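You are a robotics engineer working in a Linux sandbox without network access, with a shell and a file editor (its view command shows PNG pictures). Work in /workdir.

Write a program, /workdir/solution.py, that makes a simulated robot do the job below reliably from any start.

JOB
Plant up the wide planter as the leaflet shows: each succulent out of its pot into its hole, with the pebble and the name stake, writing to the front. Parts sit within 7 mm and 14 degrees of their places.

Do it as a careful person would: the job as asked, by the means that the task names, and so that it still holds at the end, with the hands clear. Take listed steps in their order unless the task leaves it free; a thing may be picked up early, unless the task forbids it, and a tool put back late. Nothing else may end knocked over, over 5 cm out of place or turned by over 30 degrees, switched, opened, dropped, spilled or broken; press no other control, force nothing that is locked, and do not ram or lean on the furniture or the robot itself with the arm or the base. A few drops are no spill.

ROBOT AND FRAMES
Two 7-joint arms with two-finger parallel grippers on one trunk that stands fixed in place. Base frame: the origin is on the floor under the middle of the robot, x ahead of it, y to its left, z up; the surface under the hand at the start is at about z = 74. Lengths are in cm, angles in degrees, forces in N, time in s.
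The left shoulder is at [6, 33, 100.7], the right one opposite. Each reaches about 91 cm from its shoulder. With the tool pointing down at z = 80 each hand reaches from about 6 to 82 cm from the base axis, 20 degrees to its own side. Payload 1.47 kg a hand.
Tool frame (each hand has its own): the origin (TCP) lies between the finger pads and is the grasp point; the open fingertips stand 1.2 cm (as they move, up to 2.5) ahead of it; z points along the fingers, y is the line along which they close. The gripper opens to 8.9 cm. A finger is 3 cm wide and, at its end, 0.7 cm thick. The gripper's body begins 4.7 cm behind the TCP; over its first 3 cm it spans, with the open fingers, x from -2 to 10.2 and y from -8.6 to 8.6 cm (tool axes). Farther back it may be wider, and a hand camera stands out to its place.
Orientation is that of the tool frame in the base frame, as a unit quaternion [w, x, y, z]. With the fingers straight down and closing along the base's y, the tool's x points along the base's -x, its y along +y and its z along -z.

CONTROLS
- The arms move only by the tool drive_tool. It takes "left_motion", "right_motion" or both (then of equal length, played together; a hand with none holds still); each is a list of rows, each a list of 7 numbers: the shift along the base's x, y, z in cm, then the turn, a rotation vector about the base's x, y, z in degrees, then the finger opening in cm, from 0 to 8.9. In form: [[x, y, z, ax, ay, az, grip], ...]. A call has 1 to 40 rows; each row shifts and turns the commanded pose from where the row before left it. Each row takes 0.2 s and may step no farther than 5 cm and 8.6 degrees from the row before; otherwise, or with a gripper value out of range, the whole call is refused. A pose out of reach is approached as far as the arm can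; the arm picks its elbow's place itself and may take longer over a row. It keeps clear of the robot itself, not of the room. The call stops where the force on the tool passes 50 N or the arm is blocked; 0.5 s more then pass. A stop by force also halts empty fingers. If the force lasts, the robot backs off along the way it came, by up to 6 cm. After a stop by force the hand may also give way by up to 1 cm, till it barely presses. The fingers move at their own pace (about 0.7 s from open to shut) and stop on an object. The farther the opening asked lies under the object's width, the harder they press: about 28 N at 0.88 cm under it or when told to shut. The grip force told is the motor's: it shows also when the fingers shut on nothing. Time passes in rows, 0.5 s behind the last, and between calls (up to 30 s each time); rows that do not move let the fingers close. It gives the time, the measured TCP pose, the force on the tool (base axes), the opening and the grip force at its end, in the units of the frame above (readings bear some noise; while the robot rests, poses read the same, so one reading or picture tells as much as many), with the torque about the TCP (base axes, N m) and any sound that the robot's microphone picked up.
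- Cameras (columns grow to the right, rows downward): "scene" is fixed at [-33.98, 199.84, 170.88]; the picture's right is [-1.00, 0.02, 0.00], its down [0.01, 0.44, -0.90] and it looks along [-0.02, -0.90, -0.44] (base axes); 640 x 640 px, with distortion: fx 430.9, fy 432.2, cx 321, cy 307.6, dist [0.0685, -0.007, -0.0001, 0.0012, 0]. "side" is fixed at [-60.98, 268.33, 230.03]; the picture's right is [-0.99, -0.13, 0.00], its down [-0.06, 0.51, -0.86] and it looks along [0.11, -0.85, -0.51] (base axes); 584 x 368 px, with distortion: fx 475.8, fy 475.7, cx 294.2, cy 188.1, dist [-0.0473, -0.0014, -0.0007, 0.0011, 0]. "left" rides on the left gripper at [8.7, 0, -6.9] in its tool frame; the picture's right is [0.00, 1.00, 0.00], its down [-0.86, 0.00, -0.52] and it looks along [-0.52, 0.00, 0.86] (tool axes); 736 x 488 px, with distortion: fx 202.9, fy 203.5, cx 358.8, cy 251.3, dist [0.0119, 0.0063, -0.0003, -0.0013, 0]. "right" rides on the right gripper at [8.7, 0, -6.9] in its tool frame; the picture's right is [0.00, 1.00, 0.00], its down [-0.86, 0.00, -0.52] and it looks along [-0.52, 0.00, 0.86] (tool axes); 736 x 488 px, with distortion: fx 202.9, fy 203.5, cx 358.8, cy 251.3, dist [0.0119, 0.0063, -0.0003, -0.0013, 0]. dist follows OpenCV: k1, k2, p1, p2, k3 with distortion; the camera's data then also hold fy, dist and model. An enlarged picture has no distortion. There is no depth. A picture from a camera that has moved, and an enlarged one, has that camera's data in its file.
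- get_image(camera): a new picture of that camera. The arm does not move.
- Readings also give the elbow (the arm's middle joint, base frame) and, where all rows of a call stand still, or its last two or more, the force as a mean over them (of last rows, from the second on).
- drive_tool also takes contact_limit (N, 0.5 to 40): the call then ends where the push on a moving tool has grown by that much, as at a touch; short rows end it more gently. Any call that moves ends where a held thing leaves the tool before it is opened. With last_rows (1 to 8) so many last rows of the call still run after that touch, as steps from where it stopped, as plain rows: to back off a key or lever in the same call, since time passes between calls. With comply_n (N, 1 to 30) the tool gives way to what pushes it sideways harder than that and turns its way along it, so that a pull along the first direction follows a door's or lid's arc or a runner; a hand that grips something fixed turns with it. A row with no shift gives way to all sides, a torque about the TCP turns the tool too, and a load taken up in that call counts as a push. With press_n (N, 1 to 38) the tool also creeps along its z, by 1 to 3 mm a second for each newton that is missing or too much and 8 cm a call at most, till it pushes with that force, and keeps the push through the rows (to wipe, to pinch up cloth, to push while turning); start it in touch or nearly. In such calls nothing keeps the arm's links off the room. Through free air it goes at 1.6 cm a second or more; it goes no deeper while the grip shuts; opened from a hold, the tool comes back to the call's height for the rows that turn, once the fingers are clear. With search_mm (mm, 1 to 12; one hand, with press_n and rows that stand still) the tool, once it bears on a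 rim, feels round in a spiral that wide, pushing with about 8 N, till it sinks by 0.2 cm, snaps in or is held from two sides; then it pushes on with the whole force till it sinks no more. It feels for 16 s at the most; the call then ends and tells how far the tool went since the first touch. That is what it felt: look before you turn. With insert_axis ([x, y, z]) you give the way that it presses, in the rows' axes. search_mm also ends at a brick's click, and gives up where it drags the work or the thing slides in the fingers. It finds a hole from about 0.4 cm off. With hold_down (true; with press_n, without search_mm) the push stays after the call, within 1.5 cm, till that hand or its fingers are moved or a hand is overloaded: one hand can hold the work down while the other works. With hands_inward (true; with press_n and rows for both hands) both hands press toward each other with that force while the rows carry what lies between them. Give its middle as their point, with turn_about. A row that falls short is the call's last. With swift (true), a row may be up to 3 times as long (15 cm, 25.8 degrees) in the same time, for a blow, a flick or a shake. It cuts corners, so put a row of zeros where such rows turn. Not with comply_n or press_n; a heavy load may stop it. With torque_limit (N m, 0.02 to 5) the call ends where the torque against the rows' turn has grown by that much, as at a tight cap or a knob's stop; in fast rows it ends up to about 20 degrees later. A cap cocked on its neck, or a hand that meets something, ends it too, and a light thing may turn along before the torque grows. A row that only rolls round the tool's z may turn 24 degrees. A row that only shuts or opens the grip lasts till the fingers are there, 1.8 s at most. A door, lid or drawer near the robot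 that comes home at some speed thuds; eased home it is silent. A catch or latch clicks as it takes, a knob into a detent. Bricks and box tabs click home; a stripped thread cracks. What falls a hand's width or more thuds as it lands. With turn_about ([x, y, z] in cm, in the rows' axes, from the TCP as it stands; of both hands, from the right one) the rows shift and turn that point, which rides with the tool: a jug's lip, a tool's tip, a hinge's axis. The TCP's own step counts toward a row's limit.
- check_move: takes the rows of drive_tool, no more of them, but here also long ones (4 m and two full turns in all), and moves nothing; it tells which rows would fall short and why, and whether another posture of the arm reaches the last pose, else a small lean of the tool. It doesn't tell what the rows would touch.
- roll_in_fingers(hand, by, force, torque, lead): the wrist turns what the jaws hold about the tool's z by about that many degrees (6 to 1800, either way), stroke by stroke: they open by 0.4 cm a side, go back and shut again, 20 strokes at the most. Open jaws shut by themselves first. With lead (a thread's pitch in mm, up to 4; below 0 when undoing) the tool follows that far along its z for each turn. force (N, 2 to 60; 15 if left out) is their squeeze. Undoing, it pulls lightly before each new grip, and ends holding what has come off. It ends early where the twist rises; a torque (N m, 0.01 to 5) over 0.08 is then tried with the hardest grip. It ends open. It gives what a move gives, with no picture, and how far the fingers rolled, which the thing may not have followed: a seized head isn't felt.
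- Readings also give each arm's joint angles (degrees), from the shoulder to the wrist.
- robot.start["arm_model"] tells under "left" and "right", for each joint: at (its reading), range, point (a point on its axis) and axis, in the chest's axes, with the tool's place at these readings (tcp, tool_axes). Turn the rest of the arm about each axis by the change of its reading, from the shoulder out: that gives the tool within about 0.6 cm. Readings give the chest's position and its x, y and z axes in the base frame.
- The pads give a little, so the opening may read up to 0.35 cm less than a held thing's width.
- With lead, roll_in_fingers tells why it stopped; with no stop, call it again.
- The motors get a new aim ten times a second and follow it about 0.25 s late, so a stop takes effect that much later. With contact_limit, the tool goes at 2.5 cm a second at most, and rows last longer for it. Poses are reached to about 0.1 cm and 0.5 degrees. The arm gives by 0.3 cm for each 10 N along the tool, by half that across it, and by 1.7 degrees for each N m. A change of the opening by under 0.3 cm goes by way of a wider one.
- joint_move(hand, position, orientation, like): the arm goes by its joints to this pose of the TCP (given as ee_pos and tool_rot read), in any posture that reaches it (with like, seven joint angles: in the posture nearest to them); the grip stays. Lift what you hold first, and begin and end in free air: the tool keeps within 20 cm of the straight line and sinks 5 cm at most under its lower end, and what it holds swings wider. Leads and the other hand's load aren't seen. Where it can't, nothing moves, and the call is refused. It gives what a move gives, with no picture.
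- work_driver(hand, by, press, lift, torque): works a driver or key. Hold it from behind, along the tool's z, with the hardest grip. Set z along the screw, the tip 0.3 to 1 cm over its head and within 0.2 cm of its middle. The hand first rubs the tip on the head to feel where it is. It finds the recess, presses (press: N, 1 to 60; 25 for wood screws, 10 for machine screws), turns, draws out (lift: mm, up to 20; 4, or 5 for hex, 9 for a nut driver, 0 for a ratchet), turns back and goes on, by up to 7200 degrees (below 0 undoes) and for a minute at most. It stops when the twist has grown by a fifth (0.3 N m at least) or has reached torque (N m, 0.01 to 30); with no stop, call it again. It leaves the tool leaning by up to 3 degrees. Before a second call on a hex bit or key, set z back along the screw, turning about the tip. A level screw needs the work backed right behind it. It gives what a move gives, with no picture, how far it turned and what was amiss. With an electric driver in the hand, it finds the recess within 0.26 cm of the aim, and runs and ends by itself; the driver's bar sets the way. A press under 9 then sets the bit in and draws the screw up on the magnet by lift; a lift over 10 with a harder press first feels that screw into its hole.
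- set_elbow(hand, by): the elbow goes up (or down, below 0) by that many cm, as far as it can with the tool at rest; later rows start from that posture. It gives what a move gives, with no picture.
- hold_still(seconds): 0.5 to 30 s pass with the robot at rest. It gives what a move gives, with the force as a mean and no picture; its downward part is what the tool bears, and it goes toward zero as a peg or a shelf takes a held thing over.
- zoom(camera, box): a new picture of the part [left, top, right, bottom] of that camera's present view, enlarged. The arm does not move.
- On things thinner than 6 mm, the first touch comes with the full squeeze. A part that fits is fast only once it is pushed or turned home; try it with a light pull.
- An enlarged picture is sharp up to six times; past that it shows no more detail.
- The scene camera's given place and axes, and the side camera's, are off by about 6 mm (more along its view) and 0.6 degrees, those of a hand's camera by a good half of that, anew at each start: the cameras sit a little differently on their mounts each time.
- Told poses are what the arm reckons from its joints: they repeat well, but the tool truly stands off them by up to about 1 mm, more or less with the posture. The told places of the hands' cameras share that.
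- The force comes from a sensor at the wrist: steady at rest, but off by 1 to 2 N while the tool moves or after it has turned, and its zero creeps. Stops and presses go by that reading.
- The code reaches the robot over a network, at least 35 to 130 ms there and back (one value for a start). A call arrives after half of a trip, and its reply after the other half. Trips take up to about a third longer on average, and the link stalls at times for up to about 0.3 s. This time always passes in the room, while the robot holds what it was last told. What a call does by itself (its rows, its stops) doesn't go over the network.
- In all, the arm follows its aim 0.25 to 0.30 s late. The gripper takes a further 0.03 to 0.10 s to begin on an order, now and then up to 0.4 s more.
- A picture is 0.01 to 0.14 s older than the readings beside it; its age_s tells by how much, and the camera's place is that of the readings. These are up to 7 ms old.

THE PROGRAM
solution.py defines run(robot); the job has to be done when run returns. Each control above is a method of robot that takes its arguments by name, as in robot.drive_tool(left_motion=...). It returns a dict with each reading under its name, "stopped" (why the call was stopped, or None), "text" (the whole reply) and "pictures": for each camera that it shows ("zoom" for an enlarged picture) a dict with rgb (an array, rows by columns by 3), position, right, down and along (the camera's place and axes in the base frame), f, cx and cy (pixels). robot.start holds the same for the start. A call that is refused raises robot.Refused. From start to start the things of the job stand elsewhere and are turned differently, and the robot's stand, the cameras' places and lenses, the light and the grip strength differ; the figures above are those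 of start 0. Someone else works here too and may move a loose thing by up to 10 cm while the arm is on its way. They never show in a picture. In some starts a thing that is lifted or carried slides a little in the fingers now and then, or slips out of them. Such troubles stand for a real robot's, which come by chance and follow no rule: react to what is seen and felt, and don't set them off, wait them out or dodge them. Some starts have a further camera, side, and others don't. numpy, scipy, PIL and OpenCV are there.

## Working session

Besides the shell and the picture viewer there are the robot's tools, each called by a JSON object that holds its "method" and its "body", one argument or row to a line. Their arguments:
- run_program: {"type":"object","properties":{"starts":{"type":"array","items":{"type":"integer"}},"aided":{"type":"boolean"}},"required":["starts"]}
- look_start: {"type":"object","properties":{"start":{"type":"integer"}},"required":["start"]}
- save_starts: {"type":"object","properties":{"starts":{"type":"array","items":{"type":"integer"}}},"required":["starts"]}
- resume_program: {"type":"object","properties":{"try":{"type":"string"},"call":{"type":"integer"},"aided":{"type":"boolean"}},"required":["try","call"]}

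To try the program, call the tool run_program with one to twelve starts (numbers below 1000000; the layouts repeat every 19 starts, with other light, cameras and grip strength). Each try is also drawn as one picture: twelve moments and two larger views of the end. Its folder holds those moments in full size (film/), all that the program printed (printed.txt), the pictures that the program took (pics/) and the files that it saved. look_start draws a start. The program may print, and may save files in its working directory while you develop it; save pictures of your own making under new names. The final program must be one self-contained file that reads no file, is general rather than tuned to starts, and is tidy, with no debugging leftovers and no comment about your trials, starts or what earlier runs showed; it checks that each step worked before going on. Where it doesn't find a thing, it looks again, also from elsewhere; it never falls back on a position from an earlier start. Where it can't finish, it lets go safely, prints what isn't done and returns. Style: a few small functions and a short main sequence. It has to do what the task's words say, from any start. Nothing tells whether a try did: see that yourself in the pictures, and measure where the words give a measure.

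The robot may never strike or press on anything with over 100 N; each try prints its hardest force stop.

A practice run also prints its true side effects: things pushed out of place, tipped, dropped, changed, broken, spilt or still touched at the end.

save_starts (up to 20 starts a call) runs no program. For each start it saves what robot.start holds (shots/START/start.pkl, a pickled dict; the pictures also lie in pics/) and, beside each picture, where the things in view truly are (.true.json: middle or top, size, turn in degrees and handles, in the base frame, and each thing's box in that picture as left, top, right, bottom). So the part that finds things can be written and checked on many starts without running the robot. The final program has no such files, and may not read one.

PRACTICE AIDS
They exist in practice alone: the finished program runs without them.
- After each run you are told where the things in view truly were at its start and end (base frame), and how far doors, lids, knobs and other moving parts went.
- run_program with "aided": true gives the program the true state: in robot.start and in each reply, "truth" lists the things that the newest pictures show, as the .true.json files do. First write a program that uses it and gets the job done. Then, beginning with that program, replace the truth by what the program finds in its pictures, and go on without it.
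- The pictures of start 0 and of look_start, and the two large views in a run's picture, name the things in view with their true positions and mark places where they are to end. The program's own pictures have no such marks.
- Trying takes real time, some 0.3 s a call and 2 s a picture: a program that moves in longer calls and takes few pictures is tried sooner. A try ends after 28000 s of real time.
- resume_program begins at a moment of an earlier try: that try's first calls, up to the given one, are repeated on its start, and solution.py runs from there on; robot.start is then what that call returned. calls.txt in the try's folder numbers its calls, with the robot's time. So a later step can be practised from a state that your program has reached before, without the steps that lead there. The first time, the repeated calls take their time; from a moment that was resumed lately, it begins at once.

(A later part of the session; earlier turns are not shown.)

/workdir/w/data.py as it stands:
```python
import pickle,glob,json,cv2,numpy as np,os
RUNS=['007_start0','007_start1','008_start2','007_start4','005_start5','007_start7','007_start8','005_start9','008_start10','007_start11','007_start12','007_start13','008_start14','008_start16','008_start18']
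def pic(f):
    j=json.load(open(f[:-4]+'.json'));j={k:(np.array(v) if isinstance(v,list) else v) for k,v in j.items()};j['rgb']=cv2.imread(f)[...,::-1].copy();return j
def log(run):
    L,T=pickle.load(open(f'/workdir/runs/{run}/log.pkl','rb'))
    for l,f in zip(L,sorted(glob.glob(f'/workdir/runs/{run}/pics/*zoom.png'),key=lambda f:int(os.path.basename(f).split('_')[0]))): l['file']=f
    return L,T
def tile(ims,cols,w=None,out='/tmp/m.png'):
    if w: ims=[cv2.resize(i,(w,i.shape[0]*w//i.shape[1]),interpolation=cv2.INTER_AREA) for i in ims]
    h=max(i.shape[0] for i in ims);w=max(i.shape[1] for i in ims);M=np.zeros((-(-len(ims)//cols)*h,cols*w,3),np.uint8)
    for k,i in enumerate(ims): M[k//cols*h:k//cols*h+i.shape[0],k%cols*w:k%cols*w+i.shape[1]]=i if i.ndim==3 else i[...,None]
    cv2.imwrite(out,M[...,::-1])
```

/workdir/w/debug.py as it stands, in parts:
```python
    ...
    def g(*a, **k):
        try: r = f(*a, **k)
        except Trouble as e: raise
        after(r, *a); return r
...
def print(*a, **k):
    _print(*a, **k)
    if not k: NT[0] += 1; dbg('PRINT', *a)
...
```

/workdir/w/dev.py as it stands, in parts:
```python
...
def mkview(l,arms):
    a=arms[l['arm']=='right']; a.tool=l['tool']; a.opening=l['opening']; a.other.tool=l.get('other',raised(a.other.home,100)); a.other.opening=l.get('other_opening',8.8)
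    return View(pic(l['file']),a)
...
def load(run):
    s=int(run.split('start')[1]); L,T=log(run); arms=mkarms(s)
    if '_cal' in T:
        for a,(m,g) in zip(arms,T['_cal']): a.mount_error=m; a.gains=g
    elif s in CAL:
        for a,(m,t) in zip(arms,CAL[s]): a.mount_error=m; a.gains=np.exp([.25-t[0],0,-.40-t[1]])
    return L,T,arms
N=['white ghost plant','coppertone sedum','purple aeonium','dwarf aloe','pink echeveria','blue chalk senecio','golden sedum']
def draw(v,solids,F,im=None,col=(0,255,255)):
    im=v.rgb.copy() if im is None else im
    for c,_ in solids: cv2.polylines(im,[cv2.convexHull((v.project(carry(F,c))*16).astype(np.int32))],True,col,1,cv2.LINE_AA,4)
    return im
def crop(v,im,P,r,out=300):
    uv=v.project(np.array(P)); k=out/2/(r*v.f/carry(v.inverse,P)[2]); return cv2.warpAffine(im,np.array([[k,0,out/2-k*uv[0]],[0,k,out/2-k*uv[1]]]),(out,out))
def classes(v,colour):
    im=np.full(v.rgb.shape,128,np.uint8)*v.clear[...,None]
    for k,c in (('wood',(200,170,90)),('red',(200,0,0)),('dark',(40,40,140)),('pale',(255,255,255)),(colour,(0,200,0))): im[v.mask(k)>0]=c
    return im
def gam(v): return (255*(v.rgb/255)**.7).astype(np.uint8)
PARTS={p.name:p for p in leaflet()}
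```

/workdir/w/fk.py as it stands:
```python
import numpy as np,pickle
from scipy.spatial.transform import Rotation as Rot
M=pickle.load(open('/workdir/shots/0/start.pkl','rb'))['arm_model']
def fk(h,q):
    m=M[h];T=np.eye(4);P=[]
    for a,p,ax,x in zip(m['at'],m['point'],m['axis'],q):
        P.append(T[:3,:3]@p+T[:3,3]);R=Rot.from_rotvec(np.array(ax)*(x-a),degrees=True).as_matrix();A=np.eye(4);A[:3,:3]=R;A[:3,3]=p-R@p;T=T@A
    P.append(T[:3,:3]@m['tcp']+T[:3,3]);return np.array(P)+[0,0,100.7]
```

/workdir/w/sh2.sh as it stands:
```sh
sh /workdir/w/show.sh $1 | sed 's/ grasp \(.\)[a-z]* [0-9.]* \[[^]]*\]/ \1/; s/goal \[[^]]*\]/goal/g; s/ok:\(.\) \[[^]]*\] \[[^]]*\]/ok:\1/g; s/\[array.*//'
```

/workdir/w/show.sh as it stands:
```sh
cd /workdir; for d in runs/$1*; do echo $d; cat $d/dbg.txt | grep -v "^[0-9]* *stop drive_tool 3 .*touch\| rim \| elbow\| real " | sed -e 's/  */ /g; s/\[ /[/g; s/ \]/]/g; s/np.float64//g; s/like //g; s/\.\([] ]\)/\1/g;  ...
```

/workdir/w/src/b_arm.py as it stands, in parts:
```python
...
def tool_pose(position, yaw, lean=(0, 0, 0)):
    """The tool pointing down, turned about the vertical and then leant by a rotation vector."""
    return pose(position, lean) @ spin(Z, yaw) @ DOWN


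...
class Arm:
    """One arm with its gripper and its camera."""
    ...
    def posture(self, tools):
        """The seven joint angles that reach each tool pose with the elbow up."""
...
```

```bash
cd /workdir/w; sh sh2.sh 044 | sed 's/ ok:p ok:b.*//; s/^ [-0-9. ]* \([0-9]*\.[0-9]\)[0-9]* /\1 /' | grep -v "tilt 0 .* in ok:.$\|survey\|planter\|All parts"
```

```text
runs/044_start193
 -.0 -.058 writing -.0306
 -.0 -.058 NAME S not at [65 42.5 82] 1.8
1.5 writing .0513
1.5 NAME S [56.12 -30.29 83.27] tilt 3 1.8 r [1.73] cov .47 63 gripped 4.41 goal [1.26] in writing .0306 ok:n
 -.0 -.0 -.0 -.070 RIVER not at [65 42.5 82] 1.8
runs/044_start194
3.2 WHITE [69.04 30.39 81.92] tilt 0 1.05 l [.33] cov .55 35 gripped 4.31 goal [.39] insert False [.03 -.1 4.96]
39 held 14.4 [40.27 7.15 84.03] tilt 20 slid [-.23 .08 .09] [-0 -1 -1] 4.31 goal [.38] in ok:w
 -.0 -.062 writing -.0381
 -.0 -.062 NAME S not at [68 30 84] 1.8
2.0 writing .0517
2.0 NAME S [60.27 -39.51 83.44] tilt 4 1.8 r [1.5] cov .68 67 gripped 4.4 goal [1.07] in writing .0270 ok:n
 -.0 -.0 -.0 -.074 RIVER not at [68 30 84] 1.8
runs/044_start196
.0 -.018 PURPLE not at [90.5 7.5 83] 1.05
8.0 PURPLE [49.24 42.7 76.87] tilt 81 1.8 l [2.4] cov .65 23 gripped 5.21 goal [2.1] in ok:p
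5.3 BLUE C [57.11 -31.75 80.52] tilt 0 1.8 r [0] cov .60 31 gripped 4.47 goal [3.67]
2.5 WHITE [72.58 40.41 81.94] tilt 0 1.05 l [.1] cov .15 44 PRINT white ghost plant: it has moved
5.4 DWARF [82.37 35.58 80.67] tilt 0 1.8 l [.86] cov .37 57 gripped 4.16 goal [.55] insert False [-.12 .05 4.89]
61 held 13.5 [45.1 7.77 84.71] tilt 20 slid [.08 -.41 .19] [-5 0 -1] 4.16 goal [1.24] in ok:d
5.0 GOLDEN [63.15 -38.35 80.63] tilt 0 1.8 r [0] cov .67 69 gripped 4.37 goal [3.08]
 -.0 -.0 -.081 writing -.0125
 -.0 -.081 NAME S not at [71.5 39.5 84] 1.8
.0 writing -.0201
.1 NAME S not at [74 41 82] 1.8
1.5 writing .0741
1.5 NAME S [66.55 -30.2 83.35] tilt 3 1.8 r [3.26] cov .87 90 gripped 4.41 goal [4.69] in writing .0285 ok:n
.0 -.0 -.097 RIVER not at [71.5 39.5 84] 1.8
.0 -.0 -.0 -.0101 RIVER not at [74 41 82] 1.8
runs/044_start200
5.4 DWARF [58.73 34.35 80.8] tilt 0 1.8 l [0] cov .57 43 gripped 4.48 goal [.92] insert False [-.1 .02 4.86]
47 held 14.6 [37.45 8.12 85.06] tilt 4 slid [-.52 0 .08] [3 2 -1] 4.52 goal [2.44] in ok:d
 -.062 writing -.0412
 -.0 -.062 NAME S not at [64 25 84] 1.8
1.5 writing .0487
1.5 NAME S [55.38 -44.32 83.38] tilt 3 1.8 r [.03] cov .88 67 gripped 4.4 goal [1.14] in writing .0355 ok:n
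 -.0 -.0 -.074 RIVER not at [64 25 84] 1.8
2.5 RIVER [54.98 -37.92 76.15] tilt 0 1.8 r [.26] cov .84 79 gripped 2.39 goal [2.01] insert False [-.11 .03 1.31] goal [2.01] insert False [.02 .04 1.37] goal [2.01] insert False [-.1 .02 1.36] goal [2.01] insert False [-.04 -.03 1.34]
83 PRINT river pebble: it does not go in
runs/044_start202
0 stop joint_move None [23.61, -55.17, 105.93] rce on the tool passed its limit at 57 N (the readings are from after the stop) 
3.6 DWARF [65 21.49 82.01] tilt 0 1.05 l [.33] cov .49 43 gripped 4.43 goal [.87] insert False [-.07 -.02 5.05]
47 held 15.5 [45.91 6.84 84.14] tilt 19 slid [-.23 .47 .02] [-3 -0 1] 4.4 goal [.93] in ok:d
5.2 GOLDEN [56.4 -30.7 80.6] tilt 0 1.8 r [.33] cov .79 55 gripped 4.59
55 stop drive_tool None [56.36, -30.93, 94.08] d): the held thing left the tool 
55 PRINT golden sedum: it left the fingers
9.4 GOLDEN [61.52 -33.25 77.33] tilt 76 1.8 r [.32] cov .78 60 gripped 4.24 goal [10.7]
9.4 GOLDEN [44.7 -4.95 76.42] tilt 85 1.8 l [2.46] cov .83 65 gripped 4.59 goal [2.15]
65 REFUSED joint_move it found no way there; nothing moved insert False [-.03 -0 4.87]
69 held 19.0 [45.77 7.37 84.41] tilt 34 slid [.24 -.01 .28] [-6 -5 2] 4.56 goal [1.57]
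69 stop drive_tool None [46.0, 7.52, 96.31] : the held thing left the tool 
70 PRINT golden sedum: it left the fingers seated golden False [1566.67 -815.02 -2016.19] [1] seated golden False [347.06 769.03 -2492.52] [1] seated golden False [616.7 957.32 -3797.3] [1]
74 GOLDEN not at [69.27 6.74 79] 1.8
.0 GOLDEN not at [86.5 -9.5 81] 1.8
96 PRINT golden sedum: it is nowhere to be seen seated golden False [1251.04 -1055.31 -1149.11] [0] seated golden False [17 -8.56 -25.3] [0] seated golden False [1551.29 240.19 -4241.62] [1]
100 GOLDEN not at [69.27 6.74 79] 1.8
.0 -.0 -.0110 GOLDEN not at [91.5 -16.5 77] 1.8
122 PRINT golden sedum: it is nowhere to be seen seated golden False [1820.89 -1559.55 -1670.76] [1] seated golden False [1165.42 -119.69 -2802.22] [1] seated golden False [725.11 98.15 -1619.5] [0]
126 GOLDEN not at [69.27 6.74 79] 1.8
.0 GOLDEN not at [93 -8 76] 1.05
148 PRINT golden sedum: it is nowhere to be seen
2.1 writing .0480
2.1 NAME S [65.63 -39.24 83.37] tilt 3 1.8 r [2.25] cov .68 153 gripped 4.4 goal [1.81] in writing .0395 ok:n
5.5 COPPER [69.95 39.56 80.65] tilt 0 1.8 l [.08] cov .60 169 gripped 4.97
169 stop drive_tool None [69.79, 39.66, 89.65] : the held thing left the tool 
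169 PRINT coppertone sedum: the left hand was stopped on its way up
8.0 COPPER [60.81 37.87 76.52] tilt 85 1.8 l [2.95] cov .73 174 gripped 4.75 goal [1.88] insert False [-.02 .02 5.16]
178 held 17.2 [45.34 7.14 84.23] tilt 38 slid [.24 .28 .27] [-6 -2 9] 4.72 goal [1.74] in ok:c
193 PRINT Not done: golden sedum
runs/044_start203
7.9 PURPLE [55.24 54.74 76.35] tilt 85 1.8 l [.85] cov .59 19 gripped 5.0 goal [4.8]
19 REFUSED joint_move it found no way there; nothing moved
20 REFUSED joint_move it found no way there; nothing moved
6.7 PURPLE [37.09 7.97 76.73] tilt 82 1.8 r [2.16] cov .66 39 gripped 5.05 goal [2.69] in ok:p
5.6 DWARF [47.07 35.68 80.62] tilt 0 1.8 l [0] cov .54 63 gripped 4.08 goal [.24] insert False [.01 -.1 4.88]
67 held 15.6 [36.88 7.71 85.11] tilt 12 slid [-.03 -.63 -.12] [-6 -11 11] 4.08 goal [1.94] in ok:d
.4 writing .0020
.4 NAME S not at [63.5 40 84] 1.8
1.7 writing .0634
1.7 NAME S [55.27 -29.36 83.38] tilt 3 1.8 r [1.8] cov .60 87 gripped 4.45 goal [1.22] in writing .0262 ok:n
2.0 RIVER [76.5 38.93 75.76] tilt 81 1.8
94 PRINT river pebble: it is out of reach
1.1 RIVER [84.47 42.98 83.53] tilt 119 1.8
98 PRINT river pebble: it is out of reach
.0 -.0 -.0102 RIVER not at [84.47 42.98 83.53] 1.8
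1.9 RIVER [52.98 -24.47 76.07] tilt 0 1.8 r [0] cov .36 113 gripped .0
113 PRINT river pebble: the fingers did not get hold of it
7.7 PINK E [40.42 -31.95 77.09] tilt 81 1.8 r [3.03] cov .65 134 gripped 4.75 goal [6.04] insert False [.12 -.05 5]
138 held 18.4 [37.62 -7.34 84.91] tilt 60 slid [.04 -.17 .06] [1 0 11] 4.75 goal [6.55]
runs/044_start204
5.3 PURPLE [68.85 32.83 80.53] tilt 0 1.8 l [.01] cov .73 19 gripped 5.0 goal [3.42]
 -.0 -.0 -.063 writing .0075
 -.0 -.063 NAME S not at [72.5 25.5 84] 1.8
2.5 writing .0388
2.5 NAME S [66.26 -43.92 83.31] tilt 3 1.8 r [1.35] cov .85 68 gripped 4.4 goal [1.56] in writing .0404 ok:n
 -.0 -.0 -.0 -.0 -.075 RIVER not at [72.5 25.5 84] 1.8
runs/044_start206
5.3 PURPLE [50.89 21.17 80.47] tilt 0 1.8 r [.33] cov .70 19 gripped 4.93
19 stop drive_tool None [50.65, 21.04, 96.21] d): the held thing left the tool 
19 PRINT purple aeonium: it left the fingers
23 PURPLE not at [50.65 21.04 79] 1.8
7.9 PURPLE [27.94 8.61 76.7] tilt 90 1.8 r [1.68] cov .49 34 gripped 5.08 goal [2.44] insert False [0 -.06 4.86]
38 held 11.6 [41.71 -7.45 84.39] tilt 47 slid [-.1 -.49 -.06] [-2 4 38] 4.96 goal [3] in ok:p
2.9 WHITE [68.97 35.35 81.9] tilt 0 1.05 l [.08] cov .51 54 gripped 4.64
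54 stop drive_tool None [68.82, 35.41, 92.99] : the held thing left the tool 
54 PRINT white ghost plant: the left hand was stopped on its way up
5.6 GOLDEN [53.1 -16.63 80.65] tilt 0 1.8 l [.19] cov .70 75 gripped 4.44
75 stop drive_tool None [52.99, -16.68, 92.26] : the held thing left the tool 
75 PRINT golden sedum: the left hand was stopped on its way up
13.6 GOLDEN [43.17 -12.07 76.62] tilt 87 1.8 l [1.11] cov .71 80 gripped 4.29 goal [2.66] insert False [-.08 -.07 4.9]
84 held 12.0 [41.47 7.61 84.92] tilt 49 slid [.1 .1 -.32] [2 3 16] 4.29 goal [3.12]
84 stop drive_tool None [41.05, 7.46, 96.19] : the held thing left the tool 
85 PRINT golden sedum: it left the fingers seated golden False [25.47 69.02 -130.58] [1] seated golden False [201.74 488.81 -919.65] [0] seated golden False [485.18 1639.81 -2981.62] [1]
89 GOLDEN not at [64.62 11.65 79] 1.8
10.3 GOLDEN [49.63 6.85 76.61] tilt 83 1.8 r [.95] cov .53 100 gripped 4.0 goal [10.56]
11.0 GOLDEN [35.97 -5.03 76.31] tilt 86 1.8 l [5.66] cov .78 105 gripped 4.55 goal [1.82]
105 REFUSED joint_move it found no way there; nothing moved in ok:g
2.2 writing .0515
2.2 NAME S [59.78 -33.74 83.49] tilt 4 1.8 r [1.57] cov .89 113 gripped 4.41 goal [1.43] in writing .0252 ok:n
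9.3 PINK E [45.44 -43.65 76.75] tilt 82 1.8 r [2.51] cov .75 137 gripped 4.93 goal [2.16] in ok:p
```

{"method": "save_starts", "body": {
  "starts": [202]
}}

```text
shots/202: start.pkl, pics/000_scene.true.json, pics/000_right.true.json, pics/000_left.true.json, pics/000_side.true.json
```

```bash
cd /workdir/w; head -5 ../runs/044_start202/calls.txt; cat > t1.py <<'E'
from dev import *
from fk import fk
np.set_printoptions(precision=0)
for s in list(range(20))+[32,38,51,62,202]:
    class R: start=pickle.load(open(f'/workdir/shots/{s}/start.pkl','rb'))
    out=[]
    for h in ('left','right'):
        a=Arm(R,h); g=a.posture(tool_pose(a.tool[:3,3],180))[0]
        P=np.array([fk(h,q) for q in np.linspace(a.joints,g,12)])
        out+=[a.tool[:3,3],a.joints if h=='right' else a.joints[[0,2,6]],g[[0,6]],round((a.side*P[...,1]).max()),'|']
    print(s,*out)
E
python t1.py
```

```text
1 4.3 s joint_move
2 6.8 s joint_move
3 9.1 s joint_move
4 11.6 s joint_move
5 11.7 s zoom
0 [ 39.   3. 107.] [  32.    9. -139.] [42. 42.] 35 | [ 46. -44. 101.] [-75. -20.  52. 121.  16.  72. 151.] [-16. -16.] 44 |
1 [ 42.  19. 102.] [  39.  -15. -154.] [21. 21.] 39 | [ 43. -18. 107.] [  83.  -27.  -49.  116.  -20.   82. -139.] [23. 23.] 46 |
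2 [ 44.  15. 102.] [  40.  -13. -152.] [25. 25.] 37 | [ 41. -21. 107.] [  79.  -33.  -45.  120.  -23.   85. -139.] [19. 19.] 49 |
3 [ 35.  61. 111.] [-53.   8. 135.] [-43. -43.] 61 | [ 41. -21. 109.] [  63.  -26.  -34.  117.  -14.   85. -147.] [19. 19.] 44 |
4 [ 38.  58. 108.] [-49.   9. 140.] [-38. -38.] 58 | [ 56. -28. 100.] [ 115.  -38.  -89.  102.  -38.   82. -147.] [6. 6.] 49 |
5 [ 42.  19. 105.] [  39.  -15. -155.] [21. 21.] 39 | [ 42. -19. 108.] [  59.  -21.  -31.  116.  -11.   82. -149.] [21. 21.] 42 |
6 [ 34.  62. 110.] [-55.   8. 133.] [-45. -45.] 62 | [ 42. -20. 104.] [  62.  -24.  -35.  124.  -14.   77. -147.] [20. 20.] 44 |
7 [ 36.  16. 109.] [  62.  -24. -139.] [30. 30.] 45 | [ 43. -17. 106.] [  84.  -25.  -49.  116.  -19.   82. -139.] [23. 23.] 46 |
8 [ 44.  15. 103.] [  40.  -14. -152.] [25. 25.] 37 | [ 43. -28. 111.] [  89.  -44.  -51.  110.  -34.  100. -139.] [8. 8.] 54 |
9 [ 50.   9. 101.] [   6.   24. -150.] [28. 28.] 33 | [ 21. -58. 107.] [-66. -36.   5. 132.   3.  84. 118.] [-59. -59.] 58 |
10 [ 50.   5. 103.] [   8.   27. -144.] [32. 32.] 33 | [ 44. -38. 108.] [-61. -28.  42. 117.  18.  84. 156.] [-7. -7.] 38 |
11 [ 38.  57. 109.] [-35.  -2. 144.] [-37. -37.] 57 | [ 41. -20. 108.] [  80.  -32.  -45.  117.  -22.   87. -140.] [19. 19.] 48 |
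12 [ 45.  11. 103.] [  27.    2. -151.] [29. 29.] 35 | [ 24. -56. 110.] [-54. -35.   2. 127.   1.  88. 127.] [-51. -51.] 56 |
13 [ 35.  18. 110.] [  62.  -24. -138.] [28. 28.] 47 | [ 48. -12. 105.] [  22.   -2.    4.  105.    0.   76. -153.] [27. 27.] 33 |
14 [ 46.   8. 103.] [  29.    3. -148.] [32. 32.] 34 | [ 23. -57. 109.] [-57. -36.   2. 129.   1.  87. 125.] [-54. -54.] 57 |
15 [ 35.  61. 107.] [-53.   8. 134.] [-44. -44.] 61 | [ 37. -12. 110.] [  59.  -20.  -20.  113.   -7.   86. -139.] [34. 34.] 42 |
16 [ 38.  11. 109.] [  52.  -14. -141.] [35. 35.] 40 | [ 42. -19. 106.] [  82.  -29.  -48.  118.  -21.   83. -139.] [21. 21.] 47 |
17 [ 42.  20. 107.] [  38.  -15. -155.] [20. 20.] 39 | [ 46. -24. 100.] [  90.  -34.  -63.  122.  -31.   77. -141.] [13. 13.] 49 |
18 [ 38.   8. 110.] [  42.   -4. -142.] [38. 38.] 38 | [ 38. -26. 109.] [  74.  -44.  -41.  122.  -27.   93. -139.] [12. 12.] 52 |
19 [ 39.   7. 107.] [  40.   -1. -141.] [39. 39.] 37 | [ 37. -27. 110.] [  74.  -45.  -39.  121.  -27.   96. -139.] [10. 10.] 53 |
32 [ 55.  33. 102.] [ 106.  -81. -149.] [-0. -0.] 52 | [ 36. -15. 108.] [  59.  -26.  -22.  121.  -10.   84. -139.] [31. 31.] 44 |
38 [ 46.   8. 103.] [  28.    4. -148.] [32. 32.] 34 | [ 35. -30. 110.] [  74.  -54.  -38.  124.  -30.  101. -137.] [6. 6.] 56 |
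51 [ 41.  22. 104.] [  82.  -49. -136.] [17. 17.] 51 | [ 45. -12. 104.] [  44.   -8.  -15.  114.   -2.   74. -150.] [28. 28.] 36 |
62 [ 41.  22. 103.] [  59.  -34. -148.] [18. 18.] 45 | [ 43. -17. 103.] [  82.  -24.  -50.  121.  -19.   75. -140.] [24. 24.] 45 |
202 [ 49.  62. 101.] [  6. -44. 140.] [-35. -35.] 62 | [ 24. -56. 106.] [-49. -36.  -2. 133.  -1.  83. 130.] [-51. -51.] 56 |
```

```bash
cd /workdir/w; grep -A14 "RIVER.*\[54.98" ../runs/044_start200/dbg.txt | cut -c1-150; grep -A6 "^[0-9 a-z.]*RIVER" ../runs/044_start200/dbg.txt | tail -8 | cut -c1-150;  sed -n 1,16p ../runs/044_start203/dbg.txt | cut -c1-150; grep "RIVER" ../runs/044_start203/dbg.txt; cat > t1.py <<'E'
from dev import *
L,T,arms=load('044_start200')
ims=[cv2.resize(gam(mkview(L[i],arms)),(414,275)) for i in (79,82)]
L,T,arms=load('044_start203')
ims+=[cv2.resize(gam(mkview(L[i],arms)),(414,275)) for i in (19,90,92,93,96,110,112)]
L,T,arms=load('044_start196'); v=mkview(L[43],arms); p=PARTS[N[0]]
ims+=[crop(v,im,L[43]['F'][:3,3],6,275) for im in (draw(v,p.solids,L[43]['F'],gam(v)),classes(v,'white'))]
tile(ims,4)
E
python t1.py
```

```text
--
  like 2.2  like 2.2  like 2.1101 RIVER  [38.18 -7.65 75.04] tilt 0 1.8
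101   grasp left 2.4 [38.2 -8.2 76.8  0.  -0.   0.  90. ] [0.15]
  cover 0.86 102   gripped 2.39
102   goal [ 49.4  -6.4  83.    0.4  -0.1   0.  179.9] [0.73]
103   rim 0.90
103     stop drive_tool 3 [49.35, -6.49, 83.15] : touch 
103   insert True [-0.03 -0.04  0.11]
6 survey ends [np.float64(73.5), np.float64(-53.0)] [array([1.05, 1.  , 0.98]), array([0.96, 1.  , 1.02])]
14   rim 0.93
14 planter [59.35  8.53] -0.16 None
  like 8.1  like 8.1  like 7.918 PURPLE [55.24 54.74 76.35] tilt 85 1.8
18   grasp left 4.6 [ 55.3  54.9  77.4 -15.4   1.7   0.  261.3] [0.85]
  cover 0.59 19   gripped 5.0
19   goal [ 64.9   4.9  83.3  -0.3 -70.    0.  180. ] [4.8]
19 REFUSED joint_move it found no way there; nothing moved
20 PRINT purple aeonium: the planter has moved
20 REFUSED joint_move it found no way there; nothing moved
20     stop drive_tool 3 [37.52, 7.5, 78.23] ): touch 
26 survey ends [np.float64(73.5), np.float64(-53.0)] [array([1.05, 1.  , 0.97]), array([0.96, 1.  , 1.02])]
34   rim 0.92
34 planter [59.37  8.56] -0.04 None
  like 6.8  like 6.8  like 6.738 PURPLE [37.09  7.97 76.73] tilt 82 1.8
38   grasp right 4.6 [ 37.5   8.   77.7  -0.8  31.9   0.  360.6] [2.16]
  like -0.0  like 2.1  like 2.1  like 2.094 RIVER  [76.5  38.93 75.76] tilt 81 1.8
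  like 1.0  like 0.8  like 0.0  like 1.0  like 1.198 RIVER  [84.47 42.98 83.53] tilt 119 1.8
  like -0.0  like 0.0  like -0.0  like -0.0102 RIVER  not at [84.47 42.98 83.53] 1.8
  like 1.9  like 1.9  like 1.9112 RIVER  [ 52.98 -24.47  76.07] tilt 0 1.8
  like 2.2  like 2.2  like 2.2117 RIVER  [ 58.93 -24.78  76.06] tilt 0 1.8
```

View /tmp/m.png

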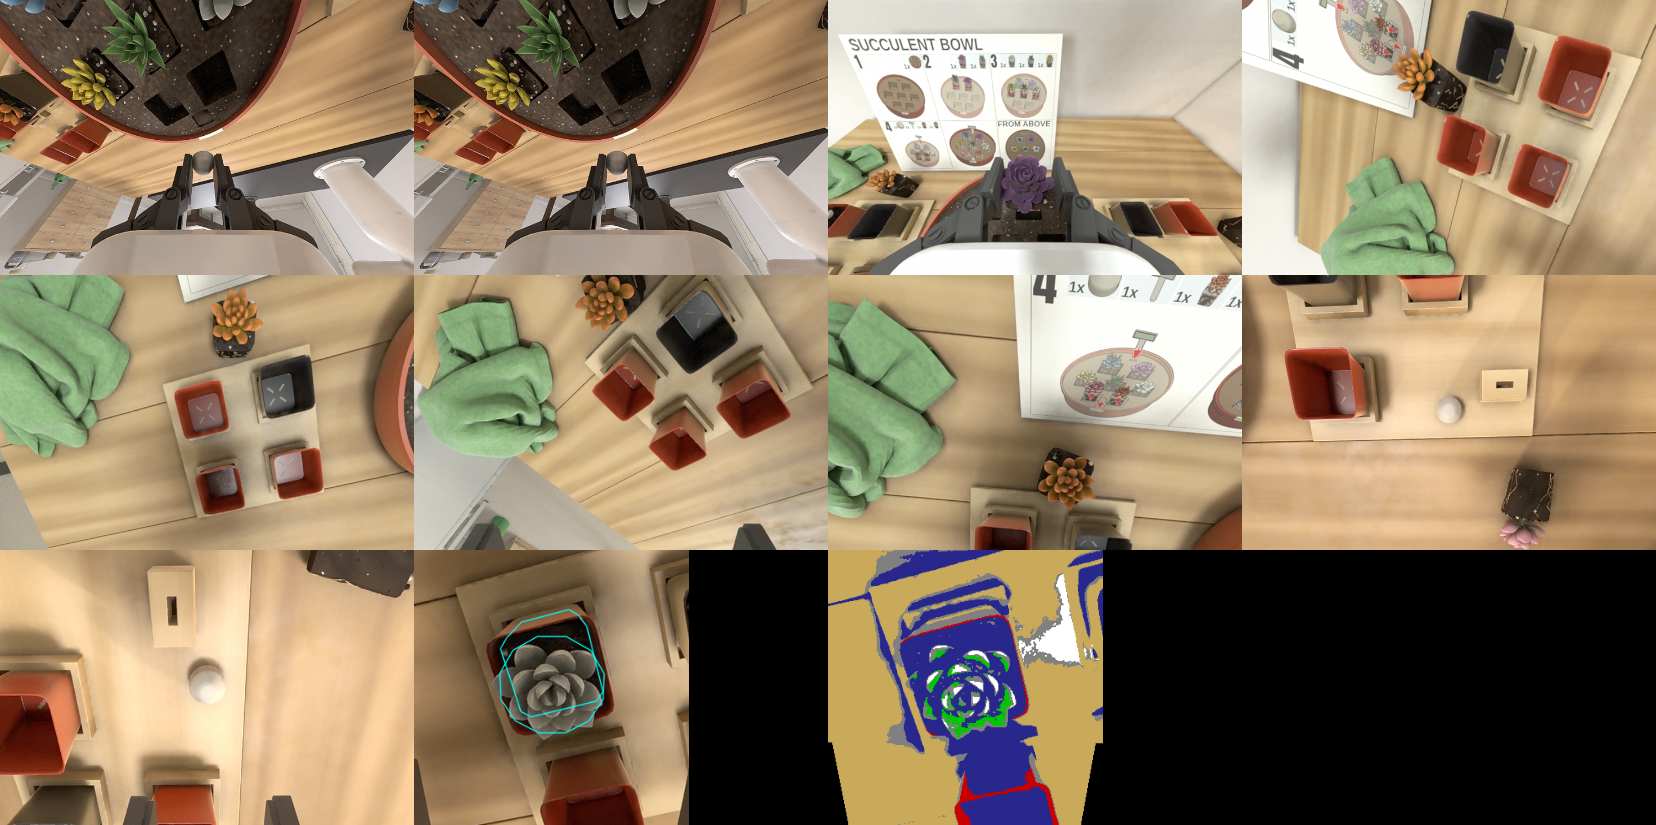

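```bash
cd /workdir/w; cat src/a_core.py src/b_arm.py
```

```text
"""Plants up the succulent bowl as its leaflet shows.

Lengths are in cm and angles in degrees; a pose is a 4 x 4 matrix in the base frame.
"""
import collections
import functools
import itertools

import cv2
import numpy as np
from scipy import ndimage
from scipy.optimize import least_squares, linear_sum_assignment, minimize
from scipy.spatial import cKDTree
from scipy.spatial.transform import Rotation

BENCH = 74.0
X, Y, Z = np.eye(3)


class Trouble(Exception):
    """A step did not work."""


def attempt(subject, step, *arguments):
    """Carries out a step and reports its trouble, if it has any."""
    try:
        step(*arguments)
    except Trouble as trouble:
        print(f"{subject}: {trouble}")


# ---------------------------------------------------------------- geometry

def pose(shift=(0, 0, 0), turn=(0, 0, 0)):
    """A pose from a position and a rotation vector."""
    out = np.eye(4)
    out[:3, :3] = cv2.Rodrigues(np.radians(np.asarray(turn, float)))[0]
    out[:3, 3] = shift
    return out


def pose_with_axes(position, axes):
    return pose(position, Rotation.from_matrix(np.transpose(axes)).as_rotvec(degrees=True))


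def spin(axis, angle):
    return pose(turn=np.multiply(axis, angle))


def raised(frame, height):
    return pose(height * Z) @ frame


def turned(frame, turn):
    """A frame turned about its own origin by a rotation vector in base axes."""
    return pose(frame[:3, 3], turn) @ pose(-frame[:3, 3]) @ frame


def upright(frame):
    return frame[2, 2] > 0.999


def carry(frame, points):
    """Points given in a frame, or in each of several frames, seen from outside it."""
    shift = frame[:3, 3] if frame.ndim == 2 else frame[:, None, :3, 3]
    return np.asarray(points) @ frame[..., :3, :3].swapaxes(-1, -2) + shift


def unit(v):
    return v / np.maximum(np.linalg.norm(v, axis=-1, keepdims=True), 1e-9)


def distance(a, b):
    return np.linalg.norm(np.subtract(a, b), axis=-1)


def dot(a, b):
    return np.multiply(a, b).sum(-1)


def angle_between(a, b):
    return np.degrees(np.arccos(np.clip(dot(unit(a), unit(b)), -1, 1)))


def angle_about(axis, a, b):
    """The signed angle from a to b, which both stand square to the axis."""
    return np.degrees(np.arctan2(dot(np.cross(a, b), axis), dot(a, b)))


def corner_angle(a, b, opposite):
    """The angle between sides a and b of a triangle."""
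    return np.degrees(np.arccos(np.clip((a ** 2 + b ** 2 - opposite ** 2) / (2 * a * b), -1, 1)))


def bearing(v):
    return np.degrees(np.arctan2(v[..., 1], v[..., 0]))


def heading(angle):
    return spin(Z, angle)[:3, 0]


def wrap(angle, period=360):
    return (angle + period / 2) % period - period / 2


def swing(a, b):
    """The shortest rotation vector that takes direction a to direction b."""
    return unit(np.cross(a, b)) * angle_between(a, b)


def turn_between(a, b):
    """The rotation vector, in base axes, that takes pose a to pose b."""
    return Rotation.from_matrix(b[:3, :3] @ a[:3, :3].T).as_rotvec(degrees=True)


def grid(*axes):
    return np.stack(np.meshgrid(*axes, indexing="ij"), -1)


def block(low, high, step=np.inf):
    """Points that fill a box; without a step, its corners."""
    return grid(*[np.linspace(a, b, int((b - a) / step) + 2) for a, b in zip(low, high)]).reshape(-1, 3)


def ring(radius, z, count=12):
    return np.array([radius * heading(360 * k / count) + z * Z for k in range(count)])


# ---------------------------------------------------------------- arms

DOWN = spin(Y, 180)
UPPER_ARM, UPPER_ARM_BEND, FOREARM, FOREARM_BEND, WRIST_OFFSET, HAND = 29.8, 10.2, 35.1, 12.7, 7.6, 24.7
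ELBOW_BULGE, ELBOW_RADIUS = 9, 6
OPEN = 8.8
CLEAR_HEIGHT = BENCH + 18
GRIPPER_OUTLINE = np.vstack([ring(5.5, 1), block([-2, -8.6, -5], [2, 8.6, -5]), block([11, -4, -11], [11, 4, -5])])
HAND_OUTLINE = np.vstack([GRIPPER_OUTLINE, ring(10, -HAND - 3)])
HAND_SPINE = np.array([[0, 0, 0], [7, 0, -9], [0, 0, -9], [0, 0, -18], [0, 0, -27]])


def tool_pose(position, yaw, lean=(0, 0, 0)):
    """The tool pointing down, turned about the vertical and then leant by a rotation vector."""
    return pose(position, lean) @ spin(Z, yaw) @ DOWN


def fingertip(opening):
    """How far the fingertips stand ahead of the TCP."""
    return np.interp(opening, [0, 2.4, 4.4, 6.5, 7.8, 8.9], [2.45, 2.5, 2.38, 2.02, 1.62, 1.2])


def hand_boxes(opening):
    """Fingers, links, body, camera and wrist as (low, high) boxes in the tool frame."""
    inner, tip = opening / 2, fingertip(opening)
    finger = np.array([[[-1.5, inner, tip - 1.3], [1.5, inner + 0.7, tip]],
                       [[-1.5, inner, tip - 3.7], [1.5, inner + 1.3, tip - 1.3]],
                       [[-1.5, inner - 0.2, tip - 5.0], [1.5, inner + 1.8, tip - 3.7]],
                       [[-1.6, inner - 1.5, tip - 6.5], [1.6, inner + 3.2, tip - 5.0]],
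                       [[-1.6, 0, tip - 10], [1.6, inner + 4.8, tip - 6.5]]])
    rest = [[[-2.5, -5, -9], [2.5, 5, -4.7]], [[0, -4.5, -12], [10.2, 4.5, -5.5]], [[-4.5, -5, -25], [4.5, 5, -9]]]
    return np.concatenate([finger, np.sort(finger * [1, -1, 1], axis=1), rest])


def forearm_axes(wrist):
    """The directions of the forearm and of the elbow's axis, for wrists at these places from the shoulder."""
    outward = unit(wrist * [1, 1, 0])
    dip = np.radians(angle_between(wrist, Z) + corner_angle(distance(wrist, 0), FOREARM, UPPER_ARM) + FOREARM_BEND)
    return outward * np.sin(dip)[:, None] + Z * np.cos(dip)[:, None], np.cross(Z, outward)


def wrist_hinge(flange, along):
    """The axis about which the wrist bends. It bends upward where bending downward would twist it too far."""
    _, sideways = forearm_axes(flange)

    def across(hinge):
        return np.cross(forearm_axes(flange - WRIST_OFFSET * unit(np.cross(along, hinge)))[0], along)

    in_plane = (abs(dot(along, sideways)) < 0.22) & (dot(across(sideways), sideways) < 0.3)
    way = np.where(angle_between(across(sideways), sideways) > 115, -1, 1)[:, None]
    hinge = sideways
    for _ in range(6):
        hinge = way * unit(across(hinge))
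    return np.where(in_plane[:, None], sideways, hinge)


class Arm:
    """One arm with its gripper and its camera."""

    def __init__(self, robot, name):
        self.robot, self.name = robot, name
        self.side = 1 if name == "left" else -1
        self.chest, self.model = pose(robot.start["chest position"]), robot.start["arm_model"][name]
        self.shoulder = carry(self.chest, self.model["point"][1])
        self.home = tool_pose(self.shoulder + [27, 6 * self.side, 5], 180)
        self.other = None
        self.grip, self.load = OPEN, 0
        self.read(robot.start)
        self.lens = robot.start["pictures"][name]
        self.mount = np.linalg.inv(self.tool) @ camera_pose(self.lens)
        self.mount_error = np.eye(4)
        self.gains = np.ones(3)
        self.bench_end, self.back = self.shoulder[1] + 19 * self.side, self.shoulder[0] + 60

    def read(self, reply):
        w, *xyz = reply[self.name + "_tool_rot"]
        self.tool = pose(reply[self.name + "_ee_pos"], Rotation.from_quat([*xyz, w]).as_rotvec(degrees=True))
        self.opening = reply[self.name + "_opening"]
        self.joints = np.array(reply[self.name + "_joint angles"])

    def call(self, control, **arguments):
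        """Uses one of the robot's controls and takes in its readings."""
        try:
            reply = control(**arguments)
        except self.robot.Refused as refusal:
            raise Trouble(str(refusal)) from refusal
        self.read(reply)
        return reply

    def posture(self, tools):
        """The seven joint angles that reach each tool pose with the elbow up."""
        tools = np.reshape(tools, (-1, 4, 4))
        along = tools[:, :3, 2]
        flange = tools[:, :3, 3] - HAND * along - self.shoulder
        hinge = wrist_hinge(flange, along)
        offset = unit(np.cross(along, hinge))
        wrist = flange - WRIST_OFFSET * offset
        forearm, sideways = forearm_axes(wrist)
        lift = angle_between(wrist, Z) - corner_angle(distance(wrist, 0), UPPER_ARM, FOREARM) - UPPER_ARM_BEND
        elbow = 180 - corner_angle(UPPER_ARM, FOREARM, distance(wrist, 0)) + UPPER_ARM_BEND + FOREARM_BEND
        twist, bend = angle_about(forearm, sideways, hinge), angle_about(hinge, forearm, along)
        roll = angle_about(along, tools[:, :3, 0], offset)
        return np.c_[-self.side * bearing(wrist), lift, 0 * lift, elbow, -self.side * twist, bend, self.side * roll]

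    def tool_at(self, joints):
        """The tool pose at the seven joint angles."""
        tool = pose_with_axes(self.model["tcp"], self.model["tool_axes"])
        for point, axis, angle in [*zip(self.model["point"], self.model["axis"], joints - self.model["at"])][::-1]:
            tool = pose(point) @ spin(axis, angle) @ np.linalg.inv(pose(point)) @ tool
        return self.chest @ tool

    def elbow_room(self, joints):
        """How far the elbow's housing, which bulges to the outside, stays within the end of the bench."""
        turn, lift = np.radians([joints[..., 0], joints[..., 1] + UPPER_ARM_BEND])
        out = ELBOW_BULGE * np.cos(turn) - UPPER_ARM * np.sin(turn) * np.sin(lift) + ELBOW_RADIUS
        return self.side * (self.bench_end - self.shoulder[1]) - out

    def strain(self, tools):
        """How awkward each tool pose is: about 0 when easy, infinite when out of reach or without room."""
        joints = self.posture(tools)
        elbow, twist, bend, roll = joints[:, 3], abs(joints[:, 4]), joints[:, 5], abs(joints[:, 6])
        hand_room = (self.side * (self.bench_end - carry(tools, HAND_OUTLINE)[..., 1])).min(1)
        wrist_ahead = carry(tools, [-HAND * Z])[:, 0, 0] - self.shoulder[0]
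        from_parked = distance(carry(tools, HAND_SPINE)[..., None, :2], carry(self.other.home, HAND_SPINE)[:, :2])
        allowed = ((elbow > 44) & (elbow < 168) & (twist < 120) & (bend > -70) & (roll < 160) & (wrist_ahead > 14)
                   & (self.elbow_room(joints) > 0) & (hand_room > 0) & (from_parked.min((1, 2)) > 15.5))
        excess = [(75 - elbow) / 30, (elbow - 155) / 20, (30 - abs(bend)) / 25, -bend / 100,
                  (twist - 50) / 40, (roll - 110) / 40]
        return np.where(allowed, np.clip(excess, 0, 1.2).sum(0), np.inf)

    def roll_to(self, tools):
        """How far the wrist has to roll to reach each tool pose."""
        return abs(self.posture(tools)[:, 6] - self.joints[6])

    def coordinates(self, tool):
        """Position, lean and yaw, the yaw counted so that the wrist never passes its stop."""
        lean = swing(-Z, tool[:3, 2])
        yaw = bearing(-(pose(turn=-lean) @ tool)[:3, 0])
        joints = self.posture(tool)[0]
        middle = 180 + self.side * (joints[6] - joints[0])
        return np.r_[tool[:3, 3], lean, middle + wrap(yaw - middle)]

    def path(self, goal, step, lean_step, yaw_step, least=0):
        """Tool poses along the straight line to the goal."""
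        a, b = self.coordinates(self.tool), self.coordinates(goal)
        turn = distance(a[3:6], b[3:6]) / lean_step + abs(a[6] - b[6]) / yaw_step
        count = int(max(distance(a[:3], b[:3]) / step, turn, least)) + 1
        return np.array([tool_pose(c[:3], c[6], c[3:6]) for c in np.linspace(a, b, count + 1)])

    def untwisted(self, tool):
        """The nearest tool pose that leans only toward the shoulder or away from it."""
        sideways, along = unit(np.cross(Z, tool[:3, 3] - self.shoulder)), tool[:3, 2]
        return turned(tool, swing(along, along - dot(along, sideways) * sideways))

    def route(self, goal):
        """Waypoints to the goal, bowed forward as far as it takes to keep the elbow off a side wall."""
        twist = abs(self.posture(goal)[0, 4] - self.joints[4])
        options = []
        for bow in range(0, 25, 4):
            tools = self.path(goal, 12 if bow else 22 if self.holds() else 32, 30 if bow else 60, 240, twist / 80)
            tools[:, 0, 3] += bow * np.sin(np.linspace(0, np.pi, len(tools)))
            waypoints = [*map(self.untwisted, tools[1:-1]), goal]
            joints = self.posture([self.tool, *waypoints])
            room = self.elbow_room(np.linspace(joints[:-1], joints[1:], 8)).min()
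            options.append((min(room, -0.5) - 0.02 * bow, waypoints))
        return max(options, key=lambda option: option[0])[1]

    def is_at(self, goal, shift=0.6, turn=3):
        return distance(self.tool[:3, 3], goal[:3, 3]) < shift and np.linalg.norm(turn_between(self.tool, goal)) < turn

    def drive(self, rows, **options):
        """Plays the rows; tells whether they ran to their end."""
        for first in range(0, len(rows), 40):
            motion = [[*map(float, row), float(self.grip)] for row in rows[first:first + 40]]
            if self.call(self.robot.drive_tool, **{self.name + "_motion": motion}, **options)["stopped"]:
                return False
        return True

    def move(self, goal, step=3.0, **options):
        """Moves straight to a goal nearby; tells whether the tool arrived."""
        tools = self.path(goal, step, 8, 8)
        rows = [np.r_[b[:3, 3] - a[:3, 3], turn_between(a, b)] for a, b in zip(tools, tools[1:])]
        return self.drive(rows, **options) and self.is_at(goal)

    def swing_to(self, goal, joints=None):
        """Moves by the joints, which keeps the elbow up and off the walls; failing that, in short parts or straight."""
        *xyz, w = Rotation.from_matrix(goal[:3, :3]).as_quat().tolist()
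        like = self.posture(goal)[0] if joints is None else joints
        try:
            return not self.call(self.robot.joint_move, hand=self.name, position=goal[:3, 3].tolist(),
                                 orientation=[w, *xyz], like=like.tolist())["stopped"]
        except Trouble:
            if joints is not None:
                return self.move(goal)
            stops = [(self.aloft(self.tool_at(angles)), angles) for angles in np.linspace(self.joints, like, 6)[1:-1]]
            return all(self.swing_to(*stop) for stop in stops + [(goal, like)])

    def aloft(self, tool):
        """The pose above another at which the hand and its load pass over all that is on the bench."""
        height = CLEAR_HEIGHT + self.holds() * max(self.load - 2.5, 0)
        return raised(tool, max(height - tool[2, 3], 0))

    def rise(self):
        goal = self.aloft(self.tool)
        if not (self.is_at(goal) or self.move(goal, 1.5) or self.is_at(goal, 3, 10)):
            raise Trouble(f"the {self.name} hand was stopped on its way up")

    def travel(self, goal):
        """Goes up to a clear height, across, and down to the goal."""
        self.rise()
        if not (all(self.swing_to(tool) for tool in self.route(self.aloft(goal)))
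                and (self.is_at(goal) or self.move(goal, contact_limit=6))):
            raise Trouble(f"the {self.name} hand was stopped on its way")

        self.grip = min(opening, OPEN)
        self.drive([np.zeros(6)])

    def holds(self):
        return self.grip == 0 and self.opening > 0.5

    def park(self):
        """Goes out of the other arm's way."""
        if not self.is_at(self.home) and not self.holds():
            self.travel(self.home)

    def viewpoint(self, target, eye):
        """A reachable tool pose that sees the target past the fingers, the camera as near to eye as it gets."""
        aims = grid(range(0, 360, 15), [-22, -11, 0], [-32, -16, 0, 16, 32]).reshape(-1, 3)
        turns = np.array([spin(Z, roll) @ spin(X, up) @ spin(Y, aside) for roll, up, aside in aims])
        for back in range(0, 40, 2):
            place = eye + back * unit(self.home[:3, 3] + [12, -10 * self.side, 8] - eye)
            tools = pose(place, swing(Z, target - place)) @ turns @ np.linalg.inv(self.mount)
            lean = angle_between(tools[:, :3, 2], -Z)
            cost = (self.strain(tools) + (lean / 45) ** 2 + (distance(aims[:, 1:], [-11, 0]) / 30) ** 2
                    + self.roll_to(tools) / 150)
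            gap = distance(carry(tools, HAND_SPINE)[:, :, None], carry(self.other.tool, HAND_SPINE)).min((1, 2))
            too_far = carry(tools, GRIPPER_OUTLINE)[..., 0].max(1) > self.back + 2
            cost[(lean > 55) | (tools[:, 2, 3] < CLEAR_HEIGHT) | too_far | (gap < 18.5)] = np.inf
            if np.isfinite(cost.min()):
                return tools[cost.argmin()]
        raise Trouble("no place to look from")

    def snap(self, target, radius):
        """A picture, enlarged to what lies within the radius of the target."""
        size = np.array(self.lens["rgb"].shape[1::-1])
        sight = carry(np.linalg.inv(self.tool @ self.mount @ self.mount_error), target)
        half = size * np.clip(self.lens["f"] * radius / sight[2] / size[1], 1 / 12, 1 / 2)
        middle = np.clip(self.lens["f"] * sight[:2] / sight[2] + [self.lens["cx"], self.lens["cy"]], half, size - half)
        box = np.r_[middle - half, middle + half].round().astype(int).tolist()
        return View(self.robot.zoom(camera=self.name, box=box)["pictures"]["zoom"], self)

    def look(self, target, offset, radius):
        """Pictures the target from the given offset, whose x counts away from the shoulder."""
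        self.other.park()
        self.travel(self.viewpoint(target, target + carry(spin(Z, bearing(target - self.shoulder)), offset)))
        if self.grip < OPEN:
            self.set_grip(OPEN)
        return self.snap(target, radius)
```

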